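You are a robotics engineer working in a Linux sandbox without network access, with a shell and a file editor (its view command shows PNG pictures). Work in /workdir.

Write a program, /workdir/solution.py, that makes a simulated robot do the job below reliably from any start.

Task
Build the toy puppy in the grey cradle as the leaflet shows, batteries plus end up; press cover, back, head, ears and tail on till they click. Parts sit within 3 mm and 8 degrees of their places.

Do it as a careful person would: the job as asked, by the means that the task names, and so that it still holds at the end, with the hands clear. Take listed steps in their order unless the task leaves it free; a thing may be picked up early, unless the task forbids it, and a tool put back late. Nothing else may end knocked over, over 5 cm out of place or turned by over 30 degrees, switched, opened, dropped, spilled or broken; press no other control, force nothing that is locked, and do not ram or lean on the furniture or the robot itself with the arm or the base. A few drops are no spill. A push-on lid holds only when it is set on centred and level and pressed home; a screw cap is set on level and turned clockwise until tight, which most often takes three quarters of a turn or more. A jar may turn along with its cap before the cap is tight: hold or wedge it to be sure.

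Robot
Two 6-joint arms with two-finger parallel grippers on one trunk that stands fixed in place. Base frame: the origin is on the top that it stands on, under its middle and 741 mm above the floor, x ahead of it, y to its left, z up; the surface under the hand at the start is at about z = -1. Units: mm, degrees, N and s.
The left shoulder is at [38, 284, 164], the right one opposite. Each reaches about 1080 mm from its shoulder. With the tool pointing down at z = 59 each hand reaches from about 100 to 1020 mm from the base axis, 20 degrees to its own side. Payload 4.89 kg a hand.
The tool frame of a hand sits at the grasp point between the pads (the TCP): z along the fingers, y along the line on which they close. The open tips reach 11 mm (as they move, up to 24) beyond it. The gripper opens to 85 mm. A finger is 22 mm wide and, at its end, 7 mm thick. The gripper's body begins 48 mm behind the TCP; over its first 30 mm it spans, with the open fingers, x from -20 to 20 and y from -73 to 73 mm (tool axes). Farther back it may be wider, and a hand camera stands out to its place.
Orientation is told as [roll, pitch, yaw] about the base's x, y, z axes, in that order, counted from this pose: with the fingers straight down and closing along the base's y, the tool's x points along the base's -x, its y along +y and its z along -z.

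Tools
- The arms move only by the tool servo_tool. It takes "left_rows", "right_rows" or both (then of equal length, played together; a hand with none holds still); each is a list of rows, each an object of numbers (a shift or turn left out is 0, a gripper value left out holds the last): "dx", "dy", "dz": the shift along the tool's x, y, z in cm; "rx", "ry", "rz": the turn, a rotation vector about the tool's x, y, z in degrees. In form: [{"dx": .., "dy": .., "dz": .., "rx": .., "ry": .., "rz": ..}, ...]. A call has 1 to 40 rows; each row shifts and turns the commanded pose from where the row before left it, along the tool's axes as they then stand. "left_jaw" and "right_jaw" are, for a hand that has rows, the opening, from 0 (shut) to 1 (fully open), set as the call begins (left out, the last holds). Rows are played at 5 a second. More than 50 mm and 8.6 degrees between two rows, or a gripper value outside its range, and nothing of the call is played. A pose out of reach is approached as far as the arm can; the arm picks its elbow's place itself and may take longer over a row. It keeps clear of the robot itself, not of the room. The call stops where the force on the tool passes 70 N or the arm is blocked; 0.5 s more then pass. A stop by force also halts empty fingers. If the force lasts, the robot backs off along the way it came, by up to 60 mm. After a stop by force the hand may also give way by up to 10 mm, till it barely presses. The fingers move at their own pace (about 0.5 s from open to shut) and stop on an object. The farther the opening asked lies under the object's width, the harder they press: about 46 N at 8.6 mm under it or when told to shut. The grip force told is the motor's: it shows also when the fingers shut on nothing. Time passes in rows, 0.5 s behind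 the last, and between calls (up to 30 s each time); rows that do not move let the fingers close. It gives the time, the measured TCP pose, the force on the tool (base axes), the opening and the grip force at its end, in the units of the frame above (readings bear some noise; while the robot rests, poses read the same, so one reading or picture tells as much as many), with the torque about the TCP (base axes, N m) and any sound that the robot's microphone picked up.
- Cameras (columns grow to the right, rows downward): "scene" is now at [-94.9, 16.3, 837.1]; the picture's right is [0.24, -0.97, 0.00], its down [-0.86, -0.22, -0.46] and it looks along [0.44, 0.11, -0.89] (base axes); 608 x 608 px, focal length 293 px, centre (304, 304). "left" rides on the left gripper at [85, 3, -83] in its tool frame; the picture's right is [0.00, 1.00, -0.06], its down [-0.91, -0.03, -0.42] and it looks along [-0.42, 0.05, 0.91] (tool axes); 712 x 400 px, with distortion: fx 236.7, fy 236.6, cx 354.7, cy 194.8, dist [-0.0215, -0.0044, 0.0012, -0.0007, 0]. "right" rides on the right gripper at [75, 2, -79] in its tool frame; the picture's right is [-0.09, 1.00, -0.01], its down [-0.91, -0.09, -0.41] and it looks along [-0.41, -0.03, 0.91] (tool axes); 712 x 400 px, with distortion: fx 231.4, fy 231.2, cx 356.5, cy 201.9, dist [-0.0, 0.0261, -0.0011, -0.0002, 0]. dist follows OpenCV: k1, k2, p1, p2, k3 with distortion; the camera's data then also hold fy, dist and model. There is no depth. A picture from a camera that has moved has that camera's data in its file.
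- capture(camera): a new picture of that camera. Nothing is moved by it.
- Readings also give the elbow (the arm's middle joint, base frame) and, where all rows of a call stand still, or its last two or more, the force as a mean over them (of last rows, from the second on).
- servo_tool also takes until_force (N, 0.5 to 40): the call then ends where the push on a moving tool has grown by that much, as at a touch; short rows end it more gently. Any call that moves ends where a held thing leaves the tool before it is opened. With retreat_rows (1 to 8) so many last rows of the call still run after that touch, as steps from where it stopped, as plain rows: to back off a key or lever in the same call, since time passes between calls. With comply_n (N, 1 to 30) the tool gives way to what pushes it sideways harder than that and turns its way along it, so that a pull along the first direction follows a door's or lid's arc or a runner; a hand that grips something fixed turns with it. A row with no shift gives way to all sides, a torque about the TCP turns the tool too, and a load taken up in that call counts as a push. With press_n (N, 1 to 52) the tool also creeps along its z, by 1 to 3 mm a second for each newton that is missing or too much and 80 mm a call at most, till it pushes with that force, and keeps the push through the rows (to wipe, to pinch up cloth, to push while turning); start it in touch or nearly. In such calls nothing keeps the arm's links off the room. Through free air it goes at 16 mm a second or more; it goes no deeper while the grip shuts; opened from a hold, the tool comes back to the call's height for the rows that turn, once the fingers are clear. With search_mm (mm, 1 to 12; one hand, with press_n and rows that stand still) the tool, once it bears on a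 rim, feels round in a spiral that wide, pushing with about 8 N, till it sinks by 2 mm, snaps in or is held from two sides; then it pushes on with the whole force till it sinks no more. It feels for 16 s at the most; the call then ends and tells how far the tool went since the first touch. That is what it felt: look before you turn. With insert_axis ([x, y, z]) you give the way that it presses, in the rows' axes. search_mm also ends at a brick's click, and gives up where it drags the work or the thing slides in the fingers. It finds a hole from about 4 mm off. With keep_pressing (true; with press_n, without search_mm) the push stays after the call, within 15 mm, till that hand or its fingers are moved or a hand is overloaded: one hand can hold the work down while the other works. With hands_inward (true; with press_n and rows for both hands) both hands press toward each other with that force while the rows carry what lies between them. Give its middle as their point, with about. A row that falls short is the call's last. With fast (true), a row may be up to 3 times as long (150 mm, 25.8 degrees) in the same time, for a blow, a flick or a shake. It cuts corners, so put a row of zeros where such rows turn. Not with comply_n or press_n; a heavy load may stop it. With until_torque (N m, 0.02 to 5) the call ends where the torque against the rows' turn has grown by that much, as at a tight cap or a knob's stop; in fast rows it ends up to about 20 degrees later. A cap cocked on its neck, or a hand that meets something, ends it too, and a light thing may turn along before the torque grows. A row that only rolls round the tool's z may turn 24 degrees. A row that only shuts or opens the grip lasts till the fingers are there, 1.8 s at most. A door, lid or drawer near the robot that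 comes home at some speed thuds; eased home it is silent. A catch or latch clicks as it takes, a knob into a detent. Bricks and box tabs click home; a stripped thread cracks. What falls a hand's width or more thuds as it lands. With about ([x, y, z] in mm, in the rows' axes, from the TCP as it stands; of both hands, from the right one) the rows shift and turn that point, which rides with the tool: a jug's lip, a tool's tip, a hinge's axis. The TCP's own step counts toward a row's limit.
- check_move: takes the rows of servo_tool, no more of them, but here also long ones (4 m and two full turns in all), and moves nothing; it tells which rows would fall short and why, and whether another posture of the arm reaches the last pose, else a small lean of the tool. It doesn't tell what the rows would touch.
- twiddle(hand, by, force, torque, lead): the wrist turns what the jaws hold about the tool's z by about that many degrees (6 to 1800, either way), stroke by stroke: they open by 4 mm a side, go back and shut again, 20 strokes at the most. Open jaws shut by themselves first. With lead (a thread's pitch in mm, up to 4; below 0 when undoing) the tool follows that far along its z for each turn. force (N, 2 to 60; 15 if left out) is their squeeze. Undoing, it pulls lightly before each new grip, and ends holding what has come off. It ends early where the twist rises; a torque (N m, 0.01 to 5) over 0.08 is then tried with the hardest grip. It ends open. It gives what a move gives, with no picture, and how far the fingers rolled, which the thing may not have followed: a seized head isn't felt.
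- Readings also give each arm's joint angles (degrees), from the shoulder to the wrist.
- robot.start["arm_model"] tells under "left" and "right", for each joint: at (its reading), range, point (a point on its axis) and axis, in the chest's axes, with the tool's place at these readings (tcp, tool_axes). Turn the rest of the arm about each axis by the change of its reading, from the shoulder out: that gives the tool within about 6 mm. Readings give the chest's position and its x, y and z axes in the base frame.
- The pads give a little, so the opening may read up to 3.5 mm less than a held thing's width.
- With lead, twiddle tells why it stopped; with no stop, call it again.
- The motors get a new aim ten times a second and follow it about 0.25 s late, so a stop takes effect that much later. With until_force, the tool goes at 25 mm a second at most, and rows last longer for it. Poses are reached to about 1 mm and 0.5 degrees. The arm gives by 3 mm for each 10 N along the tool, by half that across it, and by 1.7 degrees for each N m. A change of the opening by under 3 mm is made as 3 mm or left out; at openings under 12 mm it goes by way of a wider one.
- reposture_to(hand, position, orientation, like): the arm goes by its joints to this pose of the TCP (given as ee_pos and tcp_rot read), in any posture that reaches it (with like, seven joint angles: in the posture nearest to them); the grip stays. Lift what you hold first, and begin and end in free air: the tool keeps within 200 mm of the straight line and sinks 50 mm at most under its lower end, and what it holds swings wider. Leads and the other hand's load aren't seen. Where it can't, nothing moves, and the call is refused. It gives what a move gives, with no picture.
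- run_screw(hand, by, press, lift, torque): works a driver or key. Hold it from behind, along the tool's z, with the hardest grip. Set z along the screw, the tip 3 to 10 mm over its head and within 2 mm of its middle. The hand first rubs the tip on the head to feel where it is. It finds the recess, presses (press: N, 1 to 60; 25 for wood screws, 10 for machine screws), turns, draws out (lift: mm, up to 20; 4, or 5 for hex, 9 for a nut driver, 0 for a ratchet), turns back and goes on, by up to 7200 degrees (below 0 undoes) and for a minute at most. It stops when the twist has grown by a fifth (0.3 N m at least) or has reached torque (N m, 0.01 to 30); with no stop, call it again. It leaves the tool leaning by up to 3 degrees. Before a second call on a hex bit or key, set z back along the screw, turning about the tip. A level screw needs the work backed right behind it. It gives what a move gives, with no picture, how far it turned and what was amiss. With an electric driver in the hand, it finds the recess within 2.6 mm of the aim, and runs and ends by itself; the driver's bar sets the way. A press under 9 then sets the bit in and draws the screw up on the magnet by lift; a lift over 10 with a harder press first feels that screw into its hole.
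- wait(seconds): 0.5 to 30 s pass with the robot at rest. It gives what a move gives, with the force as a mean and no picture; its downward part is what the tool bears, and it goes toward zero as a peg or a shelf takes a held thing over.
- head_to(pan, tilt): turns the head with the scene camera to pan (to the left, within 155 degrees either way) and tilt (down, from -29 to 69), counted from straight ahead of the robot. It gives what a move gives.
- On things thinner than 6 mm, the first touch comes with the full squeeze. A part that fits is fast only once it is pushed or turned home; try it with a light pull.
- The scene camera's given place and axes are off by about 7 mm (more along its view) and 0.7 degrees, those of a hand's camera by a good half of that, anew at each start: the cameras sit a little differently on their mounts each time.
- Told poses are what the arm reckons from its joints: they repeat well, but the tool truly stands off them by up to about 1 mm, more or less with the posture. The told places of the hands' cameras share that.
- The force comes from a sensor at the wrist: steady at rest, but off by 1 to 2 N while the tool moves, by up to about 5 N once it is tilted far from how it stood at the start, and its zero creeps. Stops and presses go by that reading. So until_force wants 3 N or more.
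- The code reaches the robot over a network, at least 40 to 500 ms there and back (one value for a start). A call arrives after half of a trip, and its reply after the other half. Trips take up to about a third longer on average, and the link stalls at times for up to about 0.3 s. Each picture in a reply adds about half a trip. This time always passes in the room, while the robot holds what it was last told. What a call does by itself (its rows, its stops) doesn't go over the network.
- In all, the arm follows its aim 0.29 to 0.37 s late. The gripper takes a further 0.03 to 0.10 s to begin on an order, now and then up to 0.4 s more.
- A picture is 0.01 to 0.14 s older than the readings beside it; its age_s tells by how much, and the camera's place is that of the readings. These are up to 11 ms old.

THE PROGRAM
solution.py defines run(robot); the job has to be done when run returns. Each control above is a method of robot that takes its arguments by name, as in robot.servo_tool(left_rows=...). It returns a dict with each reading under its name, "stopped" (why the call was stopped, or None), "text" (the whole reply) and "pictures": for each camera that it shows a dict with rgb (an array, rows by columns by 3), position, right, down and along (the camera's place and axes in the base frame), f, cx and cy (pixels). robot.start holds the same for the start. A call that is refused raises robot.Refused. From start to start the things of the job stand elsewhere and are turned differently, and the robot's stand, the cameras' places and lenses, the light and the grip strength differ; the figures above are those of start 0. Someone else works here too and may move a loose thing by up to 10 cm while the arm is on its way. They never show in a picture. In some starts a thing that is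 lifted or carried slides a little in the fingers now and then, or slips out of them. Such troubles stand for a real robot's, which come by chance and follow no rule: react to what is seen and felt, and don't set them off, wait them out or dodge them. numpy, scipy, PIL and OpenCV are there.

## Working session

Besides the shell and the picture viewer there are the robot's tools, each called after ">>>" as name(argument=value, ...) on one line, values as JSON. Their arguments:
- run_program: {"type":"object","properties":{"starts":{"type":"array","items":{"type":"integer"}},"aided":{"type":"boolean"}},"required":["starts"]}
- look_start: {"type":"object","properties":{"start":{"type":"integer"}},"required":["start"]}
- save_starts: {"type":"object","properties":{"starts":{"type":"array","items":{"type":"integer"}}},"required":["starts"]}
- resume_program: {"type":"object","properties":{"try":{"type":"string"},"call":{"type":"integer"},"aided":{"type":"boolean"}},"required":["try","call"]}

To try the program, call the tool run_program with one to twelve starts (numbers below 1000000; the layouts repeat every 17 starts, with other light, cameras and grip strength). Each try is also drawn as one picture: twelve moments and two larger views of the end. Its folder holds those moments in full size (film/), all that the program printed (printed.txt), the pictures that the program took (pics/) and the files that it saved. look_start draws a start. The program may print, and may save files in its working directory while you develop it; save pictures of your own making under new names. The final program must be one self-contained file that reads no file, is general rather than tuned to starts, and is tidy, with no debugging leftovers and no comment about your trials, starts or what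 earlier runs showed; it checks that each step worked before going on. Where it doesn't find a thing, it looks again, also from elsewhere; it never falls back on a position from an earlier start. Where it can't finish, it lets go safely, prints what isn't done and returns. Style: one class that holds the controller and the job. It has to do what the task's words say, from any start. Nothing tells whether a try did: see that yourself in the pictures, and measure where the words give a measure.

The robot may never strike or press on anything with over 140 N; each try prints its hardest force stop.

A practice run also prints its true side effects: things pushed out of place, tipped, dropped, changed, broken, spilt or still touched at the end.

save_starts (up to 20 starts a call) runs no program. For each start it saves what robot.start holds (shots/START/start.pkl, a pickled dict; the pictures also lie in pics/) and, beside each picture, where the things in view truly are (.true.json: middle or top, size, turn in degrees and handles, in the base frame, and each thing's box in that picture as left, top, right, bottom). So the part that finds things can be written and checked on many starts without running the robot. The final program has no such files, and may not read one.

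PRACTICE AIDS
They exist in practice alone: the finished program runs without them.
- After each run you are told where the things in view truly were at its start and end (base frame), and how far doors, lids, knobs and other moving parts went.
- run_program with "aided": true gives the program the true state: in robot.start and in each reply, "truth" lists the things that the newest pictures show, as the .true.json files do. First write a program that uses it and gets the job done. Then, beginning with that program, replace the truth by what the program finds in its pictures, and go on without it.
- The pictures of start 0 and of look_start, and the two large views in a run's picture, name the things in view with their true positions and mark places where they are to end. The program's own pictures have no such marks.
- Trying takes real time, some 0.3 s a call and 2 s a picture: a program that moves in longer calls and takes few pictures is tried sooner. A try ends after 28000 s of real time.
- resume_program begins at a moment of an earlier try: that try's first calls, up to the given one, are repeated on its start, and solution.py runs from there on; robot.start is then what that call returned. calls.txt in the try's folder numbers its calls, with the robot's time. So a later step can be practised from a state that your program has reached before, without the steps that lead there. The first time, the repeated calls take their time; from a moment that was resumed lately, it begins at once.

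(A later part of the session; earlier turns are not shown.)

>>> run_program(starts=[110,111,112,113,114,115,116,117,118,119,120,126])

```text
start 110: the program ran to its end; ended at 1216 s after 447 calls; force stops 0; side effects: none; picture: runs/027_start110/film.png
truly, at the start (base frame, mm): belly shell middle [249.0, -395.0, 21.0], turned 88.0 degrees; tested gearbox middle [337.0, -462.0, 41.0], turned -33.0 degrees; green battery middle [436.0, 298.0, 26.0], turned -48.0 degrees; green battery middle [397.0, 226.0, 26.0], turned -57.0 degrees; left leg middle [313.0, 254.0, 39.0], turned -9.0 degrees; left leg middle [351.0, 297.0, 39.0], turned 35.0 degrees; right leg middle [273.0, 286.0, 39.0], turned -112.0 degrees; right leg middle [305.0, 359.0, 39.0], turned -180.0 degrees; red collar middle [357.0, 106.0, 5.0], turned 68.0 degrees; battery cover middle [412.0, 181.0, 10.0], turned -102.0 degrees; back shell middle [421.0, -414.0, 43.0], turned 83.0 degrees; puppy head middle [331.0, -329.0, 27.0], turned 124.0 degrees; brown ear middle [201.0, 254.0, 15.0], turned -144.0 degrees; brown ear middle [263.0, 192.0, 15.0], turned 178.0 degrees; puppy tail middle [303.0, 159.0, 24.0], turned -75.0 degrees; puppy leaflet middle [614.0, -204.0, 124.0], turned -83.0 degrees
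truly, at the end (base frame, mm): belly shell middle [325.0, -83.0, 66.0], turned -89.0 degrees; left leg middle [291.0, -133.0, 44.0], turned -89.0 degrees; left leg middle [289.0, -27.0, 44.0], turned -89.0 degrees; right leg middle [362.0, -132.0, 44.0], turned -89.0 degrees; right leg middle [360.0, -26.0, 44.0], turned -89.0 degrees; red collar middle [324.0, -27.0, 144.0], turned 137.0 degrees; back shell middle [325.0, -83.0, 119.0], turned -89.0 degrees; puppy head middle [324.0, -15.0, 176.0], turned -89.0 degrees; brown ear middle [337.0, -30.0, 211.0], turned 88.0 degrees; brown ear middle [311.0, -30.0, 211.0], turned 91.0 degrees; puppy tail middle [327.0, -148.0, 164.0], turned -89.0 degrees; body tray middle [337.0, -407.0, 3.0], turned -95.0 degrees
The puppy is built.

start 111: the program ran to its end; ended at 1284 s after 496 calls; force stops 0; side effects: none; picture: runs/027_start111/film.png
truly, at the start (base frame, mm): belly shell middle [262.0, 311.0, 21.0], turned 102.0 degrees; tested gearbox middle [361.0, 249.0, 38.0], turned -128.0 degrees; green battery middle [425.0, -113.0, 25.0], turned 135.0 degrees; green battery middle [419.0, -164.0, 25.0], turned -140.0 degrees; left leg middle [345.0, -115.0, 37.0], turned 142.0 degrees; left leg middle [325.0, -218.0, 37.0], turned 69.0 degrees; right leg middle [247.0, -152.0, 37.0], turned -139.0 degrees; right leg middle [228.0, -219.0, 37.0], turned 131.0 degrees; red collar middle [423.0, -307.0, 6.0], turned -89.0 degrees; battery cover middle [445.0, -234.0, 11.0], turned -144.0 degrees; back shell middle [411.0, 352.0, 41.0], turned 107.0 degrees; puppy head middle [316.0, 420.0, 26.0], turned 172.0 degrees; brown ear middle [214.0, -284.0, 16.0], turned -165.0 degrees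; brown ear middle [312.0, -260.0, 16.0], turned 7.0 degrees; puppy tail middle [364.0, -265.0, 24.0], turned 52.0 degrees; puppy leaflet middle [608.0, -94.0, 121.0], turned -85.0 degrees
truly, at the end (base frame, mm): belly shell middle [300.0, 27.0, 61.0], turned -89.0 degrees; left leg middle [269.0, -20.0, 41.0], turned -89.0 degrees; left leg middle [267.0, 78.0, 41.0], turned -89.0 degrees; right leg middle [331.0, 79.0, 41.0], turned -88.0 degrees; right leg middle [334.0, -18.0, 41.0], turned -88.0 degrees; red collar middle [299.0, 77.0, 133.0], turned 43.0 degrees; back shell middle [300.0, 27.0, 110.0], turned -89.0 degrees; puppy head middle [299.0, 88.0, 162.0], turned -89.0 degrees; brown ear middle [311.0, 75.0, 193.0], turned -88.0 degrees; brown ear middle [287.0, 74.0, 193.0], turned 90.0 degrees; puppy tail middle [301.0, -32.0, 150.0], turned -89.0 degrees; body tray middle [340.0, 327.0, 4.0], turned -69.0 degrees
gearbox: it is no longer where it was; trying again
right leg: it has slid too far in the fingers; trying again
The puppy is built.

start 112: the program ran to its end; ended at 3144 s after 592 calls; force stops 0; side effects: pp belly was dropped, not set down; picture: runs/027_start112/film.png
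truly, at the start (base frame, mm): belly shell middle [149.0, 191.0, 18.0], turned 90.0 degrees; tested gearbox middle [247.0, 161.0, 38.0], turned -144.0 degrees; green battery middle [459.0, -337.0, 23.0], turned -142.0 degrees; green battery middle [423.0, -380.0, 23.0], turned -106.0 degrees; left leg middle [352.0, -384.0, 37.0], turned -102.0 degrees; left leg middle [228.0, -358.0, 37.0], turned 144.0 degrees; right leg middle [378.0, -307.0, 37.0], turned -79.0 degrees; right leg middle [281.0, -292.0, 37.0], turned -86.0 degrees; red collar middle [364.0, -501.0, 1.0], turned 17.0 degrees; battery cover middle [418.0, -438.0, 7.0], turned 99.0 degrees; back shell middle [337.0, 202.0, 41.0], turned 103.0 degrees; puppy head middle [243.0, 294.0, 24.0], turned -154.0 degrees; brown ear middle [209.0, -429.0, 12.0], turned 9.0 degrees; brown ear middle [254.0, -458.0, 12.0], turned 6.0 degrees; puppy tail middle [323.0, -460.0, 21.0], turned -69.0 degrees; puppy leaflet middle [632.0, -135.0, 129.0], turned -90.0 degrees
truly, at the end (base frame, mm): belly shell middle [405.0, -561.0, 28.0], turned 3.0 degrees; tested gearbox middle [247.0, 161.0, 38.0], turned -144.0 degrees; green battery middle [459.0, -337.0, 23.0], turned -142.0 degrees; green battery middle [423.0, -380.0, 23.0], turned -106.0 degrees; left leg middle [352.0, -384.0, 37.0], turned -102.0 degrees; left leg middle [228.0, -358.0, 37.0], turned 144.0 degrees; right leg middle [378.0, -307.0, 37.0], turned -79.0 degrees; right leg middle [281.0, -292.0, 37.0], turned -86.0 degrees; red collar middle [364.0, -501.0, 1.0], turned 17.0 degrees; battery cover middle [418.0, -438.0, 7.0], turned 99.0 degrees; back shell middle [337.0, 202.0, 41.0], turned 103.0 degrees; puppy head middle [243.0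, 294.0, 24.0], turned -154.0 degrees; brown ear middle [209.0, -429.0, 12.0], turned 9.0 degrees; brown ear middle [254.0, -458.0, 12.0], turned 6.0 degrees; puppy tail middle [323.0, -460.0, 21.0], turned -69.0 degrees; limb tray middle [328.0, -397.0, -2.0], turned -114.0 degrees
belly: it did not go into its seat; trying again
belly: it slipped out of the fingers; trying again
belly: it is no longer where it was; trying again
belly: it is no longer where it was; trying again
belly: it is no longer where it was; trying again
belly: it is no longer where it was; trying again
belly: it is no longer where it was; trying again
belly: it is no longer where it was; trying again
belly: it is no longer where it was; trying again
belly: it is no longer where it was; trying again
belly: it is no longer where it was; trying again
belly: it is no longer where it was; trying again
Stopped: the belly could not be fitted
Not done: belly not fitted, gearbox not fitted, battery not fitted, battery not fitted, cover not fitted, left leg not fitted, left leg not fitted, right leg not fitted, right leg not fitted, back not fitted, tail not fitted, collar not fitted, head not fitted, ear not fitted, ear not fitted

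start 113: the program ran to its end; ended at 1240 s after 451 calls; force stops 0; side effects: none; picture: runs/027_start113/film.png
truly, at the start (base frame, mm): belly shell middle [233.0, 258.0, 18.0], turned 96.0 degrees; tested gearbox middle [305.0, 186.0, 36.0], turned -166.0 degrees; green battery middle [431.0, -182.0, 23.0], turned 83.0 degrees; green battery middle [403.0, -237.0, 23.0], turned -136.0 degrees; left leg middle [334.0, -271.0, 35.0], turned -162.0 degrees; left leg middle [338.0, -223.0, 35.0], turned 107.0 degrees; right leg middle [261.0, -220.0, 35.0], turned -69.0 degrees; right leg middle [249.0, -305.0, 35.0], turned -96.0 degrees; red collar middle [412.0, -384.0, 4.0], turned -176.0 degrees; battery cover middle [399.0, -304.0, 8.0], turned 41.0 degrees; back shell middle [388.0, 237.0, 39.0], turned 75.0 degrees; puppy head middle [315.0, 299.0, 23.0], turned -123.0 degrees; brown ear middle [231.0, -375.0, 13.0], turned -44.0 degrees; brown ear middle [321.0, -338.0, 13.0], turned -37.0 degrees; puppy tail middle [364.0, -369.0, 21.0], turned -100.0 degrees; puppy leaflet middle [616.0, 85.0, 134.0], turned -83.0 degrees
truly, at the end (base frame, mm): belly shell middle [311.0, -7.0, 59.0], turned -83.0 degrees; left leg middle [272.0, 41.0, 39.0], turned -83.0 degrees; left leg middle [284.0, -56.0, 39.0], turned -82.0 degrees; right leg middle [350.0, -48.0, 39.0], turned -82.0 degrees; red collar middle [305.0, 44.0, 132.0], turned -77.0 degrees; back shell middle [311.0, -7.0, 108.0], turned -83.0 degrees; puppy head middle [304.0, 55.0, 161.0], turned -83.0 degrees; brown ear middle [318.0, 43.0, 193.0], turned -83.0 degrees; brown ear middle [294.0, 40.0, 193.0], turned 93.0 degrees; puppy tail middle [319.0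, -66.0, 149.0], turned -83.0 degrees
The puppy is built.

start 114: the program ran to its end; ended at 1223 s after 483 calls; force stops 0; side effects: none; picture: runs/027_start114/film.png
truly, at the start (base frame, mm): belly shell middle [265.0, 405.0, 20.0], turned -133.0 degrees; tested gearbox middle [313.0, 321.0, 37.0], turned -26.0 degrees; green battery middle [385.0, -169.0, 24.0], turned 89.0 degrees; green battery middle [384.0, -221.0, 24.0], turned -38.0 degrees; left leg middle [284.0, -174.0, 36.0], turned -26.0 degrees; left leg middle [174.0, -242.0, 37.0], turned 124.0 degrees; right leg middle [205.0, -167.0, 36.0], turned -78.0 degrees; right leg middle [252.0, -247.0, 36.0], turned 6.0 degrees; red collar middle [338.0, -357.0, 5.0], turned 138.0 degrees; battery cover middle [370.0, -292.0, 10.0], turned -32.0 degrees; back shell middle [403.0, 325.0, 40.0], turned 63.0 degrees; puppy head middle [369.0, 420.0, 25.0], turned -118.0 degrees; puppy tail middle [278.0, -317.0, 23.0], turned 32.0 degrees; puppy leaflet middle [630.0, 117.0, 127.0], turned -88.0 degrees
truly, at the end (base frame, mm): belly shell middle [307.0, 65.0, 60.0], turned -94.0 degrees; left leg middle [277.0, 119.0, 40.0], turned -93.0 degrees; left leg middle [271.0, 22.0, 40.0], turned -94.0 degrees; right leg middle [335.0, 18.0, 40.0], turned -93.0 degrees; right leg middle [342.0, 115.0, 40.0], turned -94.0 degrees; back shell middle [307.0, 65.0, 108.0], turned -94.0 degrees; puppy head middle [311.0, 127.0, 161.0], turned -94.0 degrees; brown ear middle [323.0, 112.0, 192.0], turned 86.0 degrees; brown ear middle [298.0, 114.0, 192.0], turned -95.0 degrees; puppy tail middle [302.0, 6.0, 149.0], turned -93.0 degrees; body tray middle [331.0, 361.0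, 3.0], turned -124.0 degrees
left leg: it has slid too far in the fingers; trying again
The puppy is built.

start 115: the program ran to its end; ended at 1180 s after 451 calls; force stops 0; side effects: none; picture: runs/027_start115/film.png
truly, at the start (base frame, mm): belly shell middle [224.0, 330.0, 21.0], turned 89.0 degrees; tested gearbox middle [298.0, 278.0, 40.0], turned -10.0 degrees; green battery middle [369.0, -148.0, 25.0], turned 179.0 degrees; green battery middle [368.0, -192.0, 25.0], turned -143.0 degrees; left leg middle [282.0, -171.0, 39.0], turned 87.0 degrees; left leg middle [193.0, -281.0, 39.0], turned 46.0 degrees; right leg middle [185.0, -192.0, 39.0], turned 98.0 degrees; right leg middle [286.0, -263.0, 39.0], turned 37.0 degrees; red collar middle [383.0, -366.0, 5.0], turned 156.0 degrees; battery cover middle [371.0, -253.0, 10.0], turned -168.0 degrees; back shell middle [409.0, 315.0, 43.0], turned 87.0 degrees; puppy head middle [326.0, 380.0, 26.0], turned -15.0 degrees; puppy tail middle [316.0, -353.0, 24.0], turned 134.0 degrees; puppy leaflet middle [642.0, -73.0, 118.0], turned -98.0 degrees
truly, at the end (base frame, mm): belly shell middle [335.0, 17.0, 66.0], turned -91.0 degrees; left leg middle [300.0, 74.0, 43.0], turned -91.0 degrees; left leg middle [299.0, -33.0, 43.0], turned -90.0 degrees; right leg middle [370.0, -33.0, 43.0], turned -89.0 degrees; right leg middle [371.0, 74.0, 43.0], turned -91.0 degrees; red collar middle [336.0, 73.0, 144.0], turned 65.0 degrees; back shell middle [335.0, 17.0, 119.0], turned -91.0 degrees; puppy head middle [336.0, 85.0, 176.0], turned -90.0 degrees; brown ear middle [349.0, 70.0, 211.0], turned -90.0 degrees; brown ear middle [323.0, 70.0, 211.0], turned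 -89.0 degrees; puppy tail middle [334.0, -48.0, 164.0], turned -91.0 degrees; body tray middle [310.0, 325.0, 2.0], turned -93.0 degrees
The puppy is built.

start 116: the program ran to its end; ended at 1144 s after 455 calls; force stops 0; side effects: none; picture: runs/027_start116/film.png
truly, at the start (base frame, mm): belly shell middle [211.0, 245.0, 15.0], turned -83.0 degrees; tested gearbox middle [292.0, 225.0, 34.0], turned -158.0 degrees; green battery middle [399.0, -275.0, 20.0], turned 124.0 degrees; green battery middle [443.0, -298.0, 20.0], turned 9.0 degrees; left leg middle [261.0, -352.0, 33.0], turned -69.0 degrees; left leg middle [343.0, -289.0, 33.0], turned -132.0 degrees; right leg middle [297.0, -410.0, 33.0], turned 138.0 degrees; right leg middle [339.0, -368.0, 33.0], turned 178.0 degrees; red collar middle [474.0, -396.0, -1.0], turned 58.0 degrees; battery cover middle [445.0, -356.0, 4.0], turned -50.0 degrees; back shell middle [370.0, 278.0, 37.0], turned 96.0 degrees; puppy head middle [284.0, 345.0, 21.0], turned 93.0 degrees; brown ear middle [308.0, -500.0, 9.0], turned 167.0 degrees; brown ear middle [357.0, -428.0, 9.0], turned 117.0 degrees; puppy tail middle [413.0, -427.0, 18.0], turned 92.0 degrees; puppy leaflet middle [641.0, -137.0, 116.0], turned -89.0 degrees
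truly, at the end (base frame, mm): belly shell middle [310.0, -73.0, 60.0], turned -86.0 degrees; left leg middle [278.0, -126.0, 38.0], turned -85.0 degrees; left leg middle [269.0, -20.0, 38.0], turned -83.0 degrees; right leg middle [340.0, -14.0, 38.0], turned -85.0 degrees; right leg middle [350.0, -120.0, 38.0], turned -86.0 degrees; red collar middle [306.0, -17.0, 138.0], turned -168.0 degrees; back shell middle [310.0, -73.0, 113.0], turned -86.0 degrees; puppy head middle [304.0, -6.0, 170.0], turned -85.0 degrees; brown ear middle [319.0, -19.0, 205.0], turned 97.0 degrees; brown ear middle [293.0, -21.0, 205.0], turned -85.0 degrees; puppy tail middle [315.0, -138.0, 157.0], turned -87.0 degrees; limb tray middle [369.0, -376.0, -3.0], turned -63.0 degrees
back: it is no longer where it was; trying again
The puppy is built.

start 117: the program ran to its end; ended at 1036 s after 438 calls; force stops 0; side effects: none; picture: runs/027_start117/film.png
truly, at the start (base frame, mm): belly shell middle [226.0, -414.0, 19.0], turned 89.0 degrees; tested gearbox middle [300.0, -454.0, 38.0], turned 11.0 degrees; green battery middle [393.0, 280.0, 24.0], turned -43.0 degrees; green battery middle [365.0, 213.0, 24.0], turned 143.0 degrees; left leg middle [272.0, 280.0, 37.0], turned -179.0 degrees; left leg middle [280.0, 209.0, 37.0], turned 118.0 degrees; right leg middle [200.0, 298.0, 37.0], turned -101.0 degrees; right leg middle [176.0, 190.0, 37.0], turned -135.0 degrees; red collar middle [374.0, 79.0, 3.0], turned -125.0 degrees; battery cover middle [360.0, 138.0, 8.0], turned 57.0 degrees; back shell middle [389.0, -386.0, 41.0], turned 81.0 degrees; puppy head middle [317.0, -309.0, 25.0], turned 158.0 degrees; brown ear middle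 [138.0, 128.0, 13.0], turned 121.0 degrees; brown ear middle [212.0, 119.0, 13.0], turned 129.0 degrees; puppy tail middle [301.0, 121.0, 22.0], turned -178.0 degrees; puppy leaflet middle [582.0, -182.0, 119.0], turned -84.0 degrees
truly, at the end (base frame, mm): belly shell middle [287.0, -124.0, 63.0], turned -89.0 degrees; left leg middle [252.0, -69.0, 41.0], turned -89.0 degrees; left leg middle [253.0, -173.0, 41.0], turned -90.0 degrees; right leg middle [323.0, -172.0, 41.0], turned -89.0 degrees; right leg middle [321.0, -67.0, 41.0], turned -89.0 degrees; red collar middle [285.0, -69.0, 140.0], turned -135.0 degrees; back shell middle [287.0, -124.0, 115.0], turned -89.0 degrees; puppy head middle [286.0, -58.0, 171.0], turned -89.0 degrees; brown ear middle [300.0, -72.0, 205.0], turned -91.0 degrees; brown ear middle [274.0, -72.0, 206.0], turned 89.0 degrees; puppy tail middle [289.0, -188.0, 159.0], turned -89.0 degrees; body tray middle [308.0, -408.0, 1.0], turned -91.0 degrees
The puppy is built.

start 118: the program ran to its end; ended at 1211 s after 444 calls; force stops 0; side effects: none; picture: runs/027_start118/film.png
truly, at the start (base frame, mm): belly shell middle [226.0, 416.0, 24.0], turned -79.0 degrees; tested gearbox middle [313.0, 373.0, 44.0], turned 12.0 degrees; green battery middle [322.0, -103.0, 29.0], turned 66.0 degrees; green battery middle [352.0, -120.0, 29.0], turned -57.0 degrees; left leg middle [174.0, -86.0, 43.0], turned 45.0 degrees; left leg middle [259.0, -83.0, 43.0], turned 84.0 degrees; right leg middle [162.0, -185.0, 43.0], turned 175.0 degrees; right leg middle [225.0, -177.0, 43.0], turned -129.0 degrees; red collar middle [345.0, -271.0, 7.0], turned 76.0 degrees; battery cover middle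 [355.0, -192.0, 13.0], turned -136.0 degrees; back shell middle [371.0, 481.0, 47.0], turned 106.0 degrees; puppy head middle [287.0, 507.0, 30.0], turned 115.0 degrees; brown ear middle [157.0, -263.0, 18.0], turned -12.0 degrees; brown ear middle [208.0, -223.0, 18.0], turned -80.0 degrees; puppy tail middle [271.0, -232.0, 27.0], turned 58.0 degrees; puppy leaflet middle [593.0, 49.0, 127.0], turned -81.0 degrees
truly, at the end (base frame, mm): belly shell middle [292.0, 123.0, 71.0], turned -87.0 degrees; left leg middle [251.0, 180.0, 48.0], turned -85.0 degrees; left leg middle [258.0, 69.0, 48.0], turned -85.0 degrees; right leg middle [325.0, 184.0, 48.0], turned -87.0 degrees; right leg middle [332.0, 74.0, 48.0], turned -86.0 degrees; red collar middle [288.0, 182.0, 153.0], turned -151.0 degrees; back shell middle [292.0, 123.0, 126.0], turned -87.0 degrees; puppy head middle [289.0, 194.0, 187.0], turned -88.0 degrees; brown ear middle [305.0, 179.0, 223.0], turned -88.0 degrees; brown ear middle [277.0, 179.0, 223.0], turned -89.0 degrees; puppy tail middle [296.0, 56.0, 173.0], turned -87.0 degrees; body tray middle [304.0, 443.0, 4.0], turned -71.0 degrees
The puppy is built.

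start 119: the program ran to its end; ended at 1120 s after 475 calls; force stops 0; side effects: none; picture: runs/027_start119/film.png
truly, at the start (base frame, mm): belly shell middle [232.0, 371.0, 23.0], turned -77.0 degrees; tested gearbox middle [334.0, 317.0, 41.0], turned 20.0 degrees; green battery middle [435.0, -95.0, 27.0], turned 139.0 degrees; green battery middle [464.0, -125.0, 27.0], turned -83.0 degrees; left leg middle [285.0, -132.0, 40.0], turned 111.0 degrees; left leg middle [295.0, -203.0, 40.0], turned 118.0 degrees; right leg middle [348.0, -90.0, 40.0], turned 12.0 degrees; right leg middle [363.0, -178.0, 40.0], turned -113.0 degrees; red collar middle [442.0, -252.0, 8.0], turned 98.0 degrees; battery cover middle [432.0, -200.0, 13.0], turned 13.0 degrees; back shell middle [394.0, 412.0, 44.0], turned 112.0 degrees; puppy head middle [289.0, 448.0, 28.0], turned -28.0 degrees; brown ear middle [286.0, -241.0, 18.0], turned -28.0 degrees; brown ear middle [331.0, -273.0, 18.0], turned -121.0 degrees; puppy tail middle [377.0, -268.0, 26.0], turned 137.0 degrees; puppy leaflet middle [636.0, 19.0, 127.0], turned -92.0 degrees
truly, at the end (base frame, mm): belly shell middle [304.0, 79.0, 66.0], turned -92.0 degrees; left leg middle [269.0, 33.0, 44.0], turned -92.0 degrees; left leg middle [272.0, 133.0, 44.0], turned -91.0 degrees; right leg middle [336.0, 31.0, 44.0], turned -91.0 degrees; right leg middle [339.0, 132.0, 44.0], turned -91.0 degrees; red collar middle [306.0, 131.0, 139.0], turned 106.0 degrees; back shell middle [304.0, 79.0, 115.0], turned -92.0 degrees; puppy head middle [306.0, 143.0, 169.0], turned -92.0 degrees; brown ear middle [318.0, 129.0, 202.0], turned 85.0 degrees; brown ear middle [293.0, 130.0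, 202.0], turned 87.0 degrees; puppy tail middle [301.0, 18.0, 157.0], turned -94.0 degrees; body tray middle [319.0, 375.0, 6.0], turned -70.0 degrees
belly: the gearbox beside it has been moved; trying again
The puppy is built.

start 120: the program ran to its end; ended at 1070 s after 451 calls; force stops 0; side effects: none; picture: runs/027_start120/film.png
truly, at the start (base frame, mm): belly shell middle [315.0, 422.0, 18.0], turned 58.0 degrees; tested gearbox middle [356.0, 340.0, 38.0], turned 169.0 degrees; green battery middle [360.0, -125.0, 23.0], turned 165.0 degrees; green battery middle [348.0, -183.0, 23.0], turned -156.0 degrees; left leg middle [308.0, -260.0, 37.0], turned -135.0 degrees; left leg middle [246.0, -320.0, 37.0], turned 14.0 degrees; right leg middle [266.0, -213.0, 37.0], turned -23.0 degrees; right leg middle [204.0, -250.0, 37.0], turned 124.0 degrees; red collar middle [469.0, -262.0, 1.0], turned 176.0 degrees; battery cover middle [387.0, -205.0, 6.0], turned -102.0 degrees; back shell middle [452.0, 329.0, 41.0], turned 54.0 degrees; puppy head middle [437.0, 431.0, 24.0], turned -153.0 degrees; brown ear middle [301.0, -392.0, 12.0], turned 79.0 degrees; brown ear middle [372.0, -341.0, 12.0], turned 34.0 degrees; puppy tail middle [380.0, -292.0, 21.0], turned -118.0 degrees; puppy leaflet middle [660.0, 32.0, 119.0], turned -101.0 degrees
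truly, at the end (base frame, mm): belly shell middle [332.0, 65.0, 66.0], turned -97.0 degrees; left leg middle [301.0, 130.0, 42.0], turned -97.0 degrees; left leg middle [288.0, 18.0, 42.0], turned -97.0 degrees; right leg middle [362.0, 9.0, 42.0], turned -97.0 degrees; right leg middle [377.0, 121.0, 42.0], turned -96.0 degrees; red collar middle [338.0, 125.0, 149.0], turned 159.0 degrees; back shell middle [332.0, 65.0, 122.0], turned -97.0 degrees; puppy head middle [341.0, 137.0, 182.0], turned -97.0 degrees; brown ear middle [353.0, 120.0, 219.0], turned 82.0 degrees; brown ear middle [325.0, 123.0, 219.0], turned -96.0 degrees; puppy tail middle [323.0, -3.0, 169.0], turned -97.0 degrees; body tray middle [383.0, 376.0, -2.0], turned -124.0 degrees
The puppy is built.

start 126: the program ran to its end; ended at 1311 s after 519 calls; force stops 0; side effects: none; picture: runs/027_start126/film.png
truly, at the start (base frame, mm): belly shell middle [115.0, -205.0, 20.0], turned 97.0 degrees; tested gearbox middle [218.0, -258.0, 40.0], turned 11.0 degrees; green battery middle [423.0, 536.0, 25.0], turned -116.0 degrees; green battery middle [433.0, 454.0, 25.0], turned 12.0 degrees; left leg middle [262.0, 515.0, 39.0], turned -28.0 degrees; left leg middle [235.0, 463.0, 39.0], turned 74.0 degrees; right leg middle [335.0, 520.0, 39.0], turned -51.0 degrees; right leg middle [342.0, 434.0, 39.0], turned 9.0 degrees; red collar middle [424.0, 335.0, 3.0], turned -149.0 degrees; battery cover middle [415.0, 410.0, 9.0], turned -136.0 degrees; back shell middle [322.0, -191.0, 43.0], turned 88.0 degrees; puppy head middle [210.0, -121.0, 26.0], turned -82.0 degrees; brown ear middle [255.0, 361.0, 14.0], turned -172.0 degrees; brown ear middle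 [300.0, 375.0, 14.0], turned -176.0 degrees; puppy tail middle [345.0, 366.0, 23.0], turned 164.0 degrees; toy bed middle [259.0, 1038.0, 15.0], turned -92.0 degrees
truly, at the end (base frame, mm): belly shell middle [292.0, 126.0, 67.0], turned -91.0 degrees; left leg middle [255.0, 76.0, 44.0], turned -91.0 degrees; left leg middle [257.0, 186.0, 44.0], turned -91.0 degrees; right leg middle [331.0, 184.0, 44.0], turned -92.0 degrees; right leg middle [328.0, 74.0, 44.0], turned -91.0 degrees; red collar middle [292.0, 185.0, 149.0], turned 152.0 degrees; back shell middle [292.0, 126.0, 122.0], turned -91.0 degrees; puppy head middle [293.0, 197.0, 182.0], turned -91.0 degrees; brown ear middle [307.0, 181.0, 218.0], turned 89.0 degrees; brown ear middle [279.0, 182.0, 218.0], turned -90.0 degrees; puppy tail middle [291.0, 59.0, 168.0], turned -93.0 degrees; limb tray middle [343.0, 433.0, 0.0], turned -93.0 degrees
battery: it slipped out of the fingers; trying again
battery: it slipped out of the fingers; trying again
The puppy is built.
```

```bash
cd /workdir; python3 dev/sm.py runs/027_* | cut -c1-170 | grep -v " LINE \| TRACK \|SURVEY" | awk '!/start112/ && !skip{print} /start112/{skip=1} /^worst/{skip=0}' | head -60; echo ======; awk '{print} /TROUBLE/{if(++n==3)exit}' runs/027_start112/log.txt | awk '/STATE work belly/{p=1} p' | grep -v "^   fit\|cand " | cut -c1-190 | head -90
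```

```text
== runs/027_start110
#116 battery INSERT touch:37.5 touch:37.6 touch:37.5 touch:37.6 touch:2.6 8(7):2.5 14(13):2.5 22(21):2.4 1(3):2.5 [-1.1 -0.8]
worst [1.  1.2 1.7] co23 ba22 ta36 he28 ea16 ea30
== runs/027_start111
#67 gearbox TROUBLE #70 RuntimeError('it is no longer where it was')
#103 battery INSERT touch:32.5 touch:32.5 touch:0.8 8(8):0.7 1(2):0.8 [0.7 -0.1]
#259 right leg TROUBLE #279 RuntimeError('it has slid too far in the fingers')
worst [1.3 1.3 1.8] co23 ba15 ta23 he34 ea23 ea16
== runs/027_start113
#42 belly INSERT touch:8.9 8(6):7.8 14(8):-0.1 1(2):0.5 [-0.1 0.3]
#93 battery INSERT touch:31.8 touch:31.7 touch:-0.3 8(8):-0.3 1(1):-0.3 [0.5 0.3]
#388 ear INSERT touch:5.6 touch:5.5 touch:5.0 touch:2.1 8(8):1.8 10(10):1.7 17(16):1.4 24(22):0.2* 1(4):0.5 [0.2 0.6]
#420 ear INSPECT ear True [0.1 0.6 -1.8] [-0.9 -0.6 -0.2] [2.9, 2.31, 1.7] snap
worst [1.9 2.5 1.7] co30 ba22 ta30 he20 ea22 ea29
== runs/027_start114
#95 battery INSERT touch:30.9 touch:30.9 touch:30.9 touch:30.9 touch:30.9 touch:-0.8 8(7):-0.9 1(1):-0.8 [1.9 -0.]
#177 left leg TROUBLE #192 RuntimeError('it has slid too far in the fingers')
worst [0.9 1.3 1.9] co16 ba23 ta23 he20 ea23 ea9
== runs/027_start115
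#92 battery INSERT touch:35.6 touch:0.8 8(7):0.7 1(2):0.7 [0.6 0.6]
#252 right leg INSERT touch:6.0 8(5):0.4 1(2):0.6 [0.1 -0.3]
worst [1.2 1.4 2. ] co23 ba29 ta31 he27 ea31 ea18
== runs/027_start116
#143 cover INSERT touch:15.1 touch:1.7 8(8):1.5 10(10):1.5 17(15):0.4* 1(2):0.5 [-0.1 1.]
#274 back TROUBLE #277 RuntimeError('it is no longer where it was')
worst [0.8 1.4 1.8] co15 ba15 ta30 he28 ea17 ea24
== runs/027_start117
worst [1.3 1.4 1.7] co23 ba29 ta24 he26 ea17 ea23
== runs/027_start118
#42 belly #62 t203 l 8 [301.6 124. 108.9] lean [-0.8 12.2] yaw -176.4 err [0.3 -0.1 -9.3] F [2.04 -1.02 1.21] w 48.0 {'press_n': 8.0} NOT
#42 belly INSERT touch:9.5 8(1):0.2 1(1):0.3 [0.1 -0.2]
#359 head INSERT touch:11.4 touch:11.6 touch:8.0 8(9):7.7 10(11):6.7 17(18):5.5 24(23):2.0* 1(4):2.1 [0.2 -0.7]
#359 head INSPECT head True [-0.2 -0.6 2.6] [0.6 0.4 -1.9] [2.51, 2.51, 1.39] snap
#414 ear INSPECT ear False [0. 1.2 -2.6] [-1.3 0.5 0.4] [2.68, 2.09, 1.1] snap
worst [2.9 2.  1.7] co17 ba36 ta23 he23 ea17 ea16
== runs/027_start119
#42 belly TROUBLE #45 RuntimeError('the gearbox beside it has been moved')
#417 ear INSPECT ear True [-0.4 1.3 -1.5] [0.6 -0.1 -0.4] [2.27, 1.81, 1.46] snap
worst [2.  2.2 1.4] co16 ba29 ta30 he35 ea16 ea23
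== runs/027_start120
#92 battery INSERT touch:37.9 touch:37.9 touch:37.9 touch:37.7 touch:1.2 8(8):1.2 1(2):1.2 [-0.6 0.1]
worst [1.  1.6 1.7] co23 ba28 ta37 he34 ea16 ea22
== runs/027_start126
#91 battery TROUBLE #102 RuntimeError('it slipped out of the fingers')
#160 battery TROUBLE #170 RuntimeError('it slipped out of the fingers')
#179 battery INSERT touch:37.2 touch:37.2 touch:37.2 touch:0.9 8(7):0.9 1(1):0.9 [0.4 0.2]
worst [1.  1.3 1.6] co16 ba28 ta37 he20 ea23 ea16
======
STATE work belly 42
PLAN #42 t103 cpu44 belly [148.9 189.7  -4.1] [ -0.   -0.  -90.2] left cost 7.8 [34.5  0.  34.1] lean [ 0. 25.] yaw 0.0  w 62.4 open 74.4
   #43 t138 r 20 [ 400. -560.  360.] lean [0. 0.] yaw 0.0 err [ 0.4  0.  -0.5] F [-0.4  -0.41  0.16] w 76.4    
   #44 t143 l 23 [148.8 155.2 115. ] lean [25.  -0.1] yaw -90.2 err [ 0.5 -0.7  1.2] F [ 0.31 -0.68 -0.24] w 76.4    
   look s018 left #45
   #46 t145 l 1 [148.8 156.  112.2] lean [25.  -0.1] yaw -90.2 err [-0.3 -0.2 -0.4] F [ 0.5 -0.4 -0.2] w 76.4    
   #47 t149 l 17 [148.8 156.   30. ] lean [25.  -0.1] yaw -90.2 err [ 0.6  0.4 -0.2] F [ 0.4 -0.3 -0.1] w 76.4 {'until_force': 5}   
   look s019 left #48
   #49 t151 l 4 [149.4 156.4  29.8] lean [25.  -0.3] yaw -90.4 err [-0.3  0.5  0.3] F [ 0.56 -0.22  0.58] w 62.4    
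   #50 t152 l 3 [149.1 156.9  42.1] lean [25.1 -0.1] yaw -90.1 err [-0.3  0.2 -0.4] F [ 0.5 -0.5 -2.2] w 62.4 {'until_force': 20}   
   #51 t155 l 10 [148.8 157.1 131.7] lean [25.1 -0.1] yaw -90.1 err [ 0.1 -0.5  0. ] F [ 0.1 -0.1 -1.6] w 62.4    
   look s020 left #52
   track belly first 1.98 best 1.99   [0. 0. 0.] [-0.  0. -0.]
   #53 t165 l 31 [309.2 -47.9 169.6] lean [-25.1  -0.7] yaw 91.8 err [ 0.2 -1.  -0.2] F [0.2 0.8 0.2] w 62.4    
   look s021 left #54
   track belly first 1.89 best 1.89   [0. 0. 0.] [-0.  0. -0.]
   #55 t170 l 13 [309.2 -47.9 104.6] lean [-25.1  -0.7] yaw 91.8 err [ 0.4  0.6 -0.4] F [ 0.1  1.  -0.6] w 62.4 {'until_force': 5}   
   look s022 left #56
   #57 t179 r 24 [ 376.9 -148.2  200. ] lean [31.8 31.8] yaw 135.0 err [-1.3 -0.1  0.1] F [-2.88  3.34 -0.66] w 76.4    
   look s023 right #58
   belly s022,s023 x [ 1.1 -0.4  0.2 -0.2 -0.9 -0. ] m 2.03 slack [ 0.5 -0.7  0.9]
LINE [2.03, 2.0, 2.04, 1.65, 1.02] [ 1.1 -0.4  0.2] [-0.2 -0.9 -0. ]
   #59 t181 l 4 [309.3 -47.4  97. ] lean [-26.  -1.] yaw 91.8 err [-1.  -0.6 -0. ] F [ 0.   0.7 -0.2] w 62.4 {'until_force': 5}   
   #60 t184 l 16 [309.3 -47.4  74. ] lean [-26.  -1.] yaw 91.8 err [ 0.3  0.4 12.7] F [-0.2  0.9 -0.6] w 62.4 {'until_force': 5} NOT stopped in row 13 (left hand): FORCE; the commanded pose 
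   #61 t186 l 8 [309.3 -47.4  86.7] lean [-26.  -1.] yaw 91.8 err [ 0.5  1.  -3.7] F [-1.28  4.58  4.21] w 62.4 {'press_n': 8.0}   
   #62 t189 l 8 [309.8 -46.4  83. ] lean [-27.2  -0.9] yaw 91.8 err [ 0.1  0.2 -1. ] F [-2.68  6.18 12.25] w 62.4 {'press_n': 14.0}   
   #63 t191 l 8 [309.9 -46.2  82. ] lean [-26.8  -0.7] yaw 91.8 err [0.1 0.  0. ] F [-3.87  6.72 20.25] w 62.4 {'press_n': 22.0}   
   #64 t193 l 8 [310.  -46.2  82. ] lean [-26.8  -0.7] yaw 91.8 err [-0.5 -1.2  1.4] F [-0.49  3.71  3.1 ] w 62.4 {'press_n': 1.0}   
INSERT touch:8.7 8(4):5.0 14(12):4.0 22(20):4.0 1(3):5.4 [0.2 0. ]
   #65 t195 l 6 [309.5 -47.4 104.2] lean [-26.6  -0.9] yaw 91.8 err [-0.3 -0.7 -0.8] F [ 0.   1.5 -1.3] w 62.4    
   #66 t196 l 1 [309.6 -47.3 104.2] lean [-24.9  -0.5] yaw 91.7 err [-0.1  0.5  0.4] F [ 0.2  1.1 -1.2] w 62.4    
   look s024 left #67
   track belly first 1.84 best 1.84   [0. 0. 0.] [-0.  0.  0.]
   #68 t199 l 1 [308.8 -46.7 104.2] lean [-26.  -1.] yaw 91.8 err [0.8 0.  0. ] F [ 0.   0.8 -0.5] w 62.4 {'until_force': 5}   
   look s025 left #69
   #70 t204 r 5 [ 377.7 -148.9  200.8] lean [31.8 31.8] yaw 135.0 err [0.1 0.1 0.2] F [-3.04  3.19 -0.7 ] w 76.4    
   look s026 right #71
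   belly s025,s026 x [-0.3 -0.  -0.2 -0.3  2.1 -0. ] m 2.04 slack [ 0.3 -0.6  0.6]
LINE [2.04, 2.03, 2.05, 0.89, 2.04] [-0.3 -0.  -0.2] [-0.3  2.1 -0. ]
   #72 t206 l 4 [309.  -48.   96.9] lean [-23.9  -1.2] yaw 91.8 err [-0.7  0.4 -0. ] F [ 0.2  0.5 -0.3] w 62.4 {'until_force': 5}   
   #73 t209 l 16 [309.  -48.   73.9] lean [-23.9  -1.2] yaw 91.8 err [ 0.4 -0.5 14.9] F [ 0.3  1.  -0.3] w 62.4 {'until_force': 5} NOT stopped in row 11 (left hand): FORCE; the commanded pos
   #74 t211 l 8 [309.  -48.   88.8] lean [-23.9  -1.2] yaw 91.8 err [ 0.5  0.3 -4.6] F [0.11 4.05 3.75] w 62.4 {'press_n': 8.0}   
   #75 t214 l 8 [309.5 -47.7  84.2] lean [-24.9  -1. ] yaw 91.6 err [ 0.   0.2 -1.8] F [-1.01  7.41 11.18] w 62.4 {'press_n': 14.0}   
   #76 t216 l 8 [309.5 -47.5  82.4] lean [-24.5  -0.9] yaw 91.6 err [ 0.1 -0.1 -0.1] F [-2.84  8.06 20.06] w 62.4 {'press_n': 22.0}   
   #77 t218 l 8 [309.6 -47.6  82.3] lean [-24.4  -0.9] yaw 91.6 err [-0.2 -0.7  1.6] F [-0.25  3.47  2.97] w 62.4 {'press_n': 1.0}   
INSERT touch:10.9 8(4):6.3 14(11):4.5 22(20):4.4 1(3):6.0 [ 0.4 -0.3]
   #78 t220 l 6 [309.4 -48.3 104.2] lean [-24.   -1.1] yaw 91.7 err [-0.1  0.   0. ] F [ 0.   0.9 -1. ] w 62.4    
   #79 t221 l 1 [309.6 -46.7 104.2] lean [-26.  -1.] yaw 91.8 err [ 0.  -0.3 -0.1] F [-0.1  1.2 -0.4] w 62.4    
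   look s027 left #80
   track belly first 1.94 best 1.95   [0. 0. 0.] [-0. -0.  0.]
   #81 t225 l 1 [308.7 -47.4 104.3] lean [-23.8  -1.2] yaw 91.8 err [-0.2  0.4 -0.1] F [ 0.2  0.9 -0.5] w 62.4 {'until_force': 5}   
   look s028 left #82
   #83 t229 r 5 [ 376.9 -148.4  200.7] lean [31.8 31.8] yaw 135.0 err [-0.2 -0.1  0.3] F [-3.24  3.1  -0.5 ] w 76.4    
   look s029 right #84
   belly s028,s029 x [-0.3 -0.  -0.2 -0.2  2.7  0. ] m 2.10 slack [ 0.2 -0.6  0.3]
LINE [2.1, 1.91, 2.09, 0.82, 2.09] [-0.3 -0.  -0.2] [-0.2  2.7  0. ]
   #85 t231 l 4 [308.9 -48.8  96.7] lean [-21.2  -1.3] yaw 91.9 err [-0.1 -0.1  0.2] F [ 0.2  1.  -0.4] w 62.4 {'until_force': 5}   
   #86 t234 l 16 [308.9 -48.8  73.7] lean [-21.2  -1.3] yaw 91.9 err [ 0.   0.2 13.8] F [ 0.1  2.3 -0.6] w 62.4 {'until_force': 5} NOT stopped in row 12 (left hand): FORCE; the commanded pos
   #87 t236 l 8 [308.9 -48.8  87.5] lean [-21.2  -1.3] yaw 91.9 err [ 0.2  0.9 -4.2] F [0.48 5.26 3.95] w 62.4 {'press_n': 8.0}   
   #88 t239 l 8 [309.1 -47.9  83.3] lean [-22.3  -1.1] yaw 91.7 err [ 0.1  0.1 -1.3] F [-0.36  6.33 11.7 ] w 62.4 {'press_n': 14.0}   
   #89 t241 l 8 [309.2 -47.8  82. ] lean [-21.9  -1. ] yaw 91.8 err [ 0.   0.  -0.1] F [-1.99  7.   20.28] w 62.4 {'press_n': 22.0}   
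   #90 t243 l 8 [309.2 -47.8  81.9] lean [-21.8  -1. ] yaw 91.8 err [-0.4 -1.2  2.2] F [0.15 3.7  3.02] w 62.4 {'press_n': 1.0}   
INSERT touch:9.8 8(4):5.6 14(12):4.3 22(20):4.2 1(3):6.4 [-0.1 -0.2]
   #91 t245 l 6 [308.8 -49.  104.2] lean [-21.3  -1.3] yaw 92.2 err [ 0.   0.3 -0.4] F [ 0.2  0.4 -0.9] w 62.4    
   #92 t246 l 1 [308.5 -47.  104.2] lean [-23.8  -1.6] yaw 92.1 err [ 0.1 -0.5  0. ] F [ 0.7  0.8 -0.8] w 62.4    
TROUBLE #92 RuntimeError('it did not go into its seat')
STATE recover 92
   #93 t248 l 7 [308.6 -47.5 164.2] lean [-23.9  -1.8] yaw 91.7 err [ 0.5  0.2 -0.6] F [ 0.2  0.8 -0.8] w 62.4    
   #94 t254 r 24 [ 400. -560.  360.] lean [0. 0.] yaw 0.0 err [ 0.3 -0.3 -0.2] F [-0.86 -0.43  0.45] w 76.4    
   #95 t259 l 19 [340. 170. 185.] lean [0. 0.] yaw 0.0 err [-0.6  0.  -0.5] F [ 0.35  0.39 -0.76] w 62.4    
   #96 t263 l 15 [182.4 -89.  111.4] lean [18.  11.2] yaw -59.8 err [-0.8  0.9  0.1] F [ 0.3 -0.2 -0.8] w 62.4    
   look s030 left #97
   track belly first 2.10 best 2.10   [0. 0. 0.] [-0. -0. -0.]
   #98 t269 l 15 [182.4 -89.   38.4] lean [18.  11.2] yaw -59.8 err [0.8 0.5 0.1] F [ 0.4 -0.7 -1. ] w 62.4 {'until_force': 5}   
   #99 t272 l 17 [182.4 -89.   14.4] lean [18.  11.2] yaw -59.8 err [ 1.1  0.2 15.1] F [ 0.6 -0.3  1. ] w 62.4 {'until_force': 4} NOT stopped in row 10 (left hand): FORCE; the commanded pose
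   #100 t273 l 1 [182.9 -88.7  29.5] lean [18.  11.2] yaw -59.8 err [ 0.5 -0.  -0.2] F [ 0.19 -0.05  0.07] w 74.8    
   #101 t274 l 6 [183.4 -88.7  84.3] lean [17.7 11.2] yaw -59.5 err [-0.6 -0.   0.7] F [ 0.2 -0.3 -0.5] w 74.8    
   #102 t276 l 1 [182.8 -88.7  85. ] lean [17.7 11.2] yaw -59.5 err [ 0.  -0.1 -0.2] F [ 0.34 -0.34 -0.75] w 74.8    
SURVEY [166. -60.  18.] ['belly']
   #103 t282 l 27 [400. 560. 360.] lean [0. 0.] yaw 0.0 err [ 1.8 -1.4  1.1] F [0.45 0.44 0.5 ] w 74.8    
   #104 t289 r 31 [191.2 -48.2 192.6] lean [-5.5 11.8] yaw -155.0 err [-1.3 -0.2 -0.2] F [-0.93 -0.19  0.71] w 76.4    
   look s031 right #105
   #106 t296 r 34 [217.  -83.7 185.5] lean [ 6.3 13.6] yaw -25.0 err [ 0.5 -0.4  0.2] F [-0.96  1.08  0.42] w 76.4    
   look s032 right #107
   #108 t299 r 9 [139.1 -52.7 192.6] lean [ -3.4 -12.6] yaw -15.0 err [-0.3 -0.2  0.8] F [ 0.1  -0.74  0.07] w 76.4    
   look s033 right #109
   #110 t304 r 19 [168.4 -87.6 192.6] lean [13.   1.1] yaw 95.0 err [ 0.2 -0.3 -0.4] F [-1.15  1.18 -0.27] w 76.4    
   look s034 right #111
SURVEYED [] []
STATE work belly 111
```

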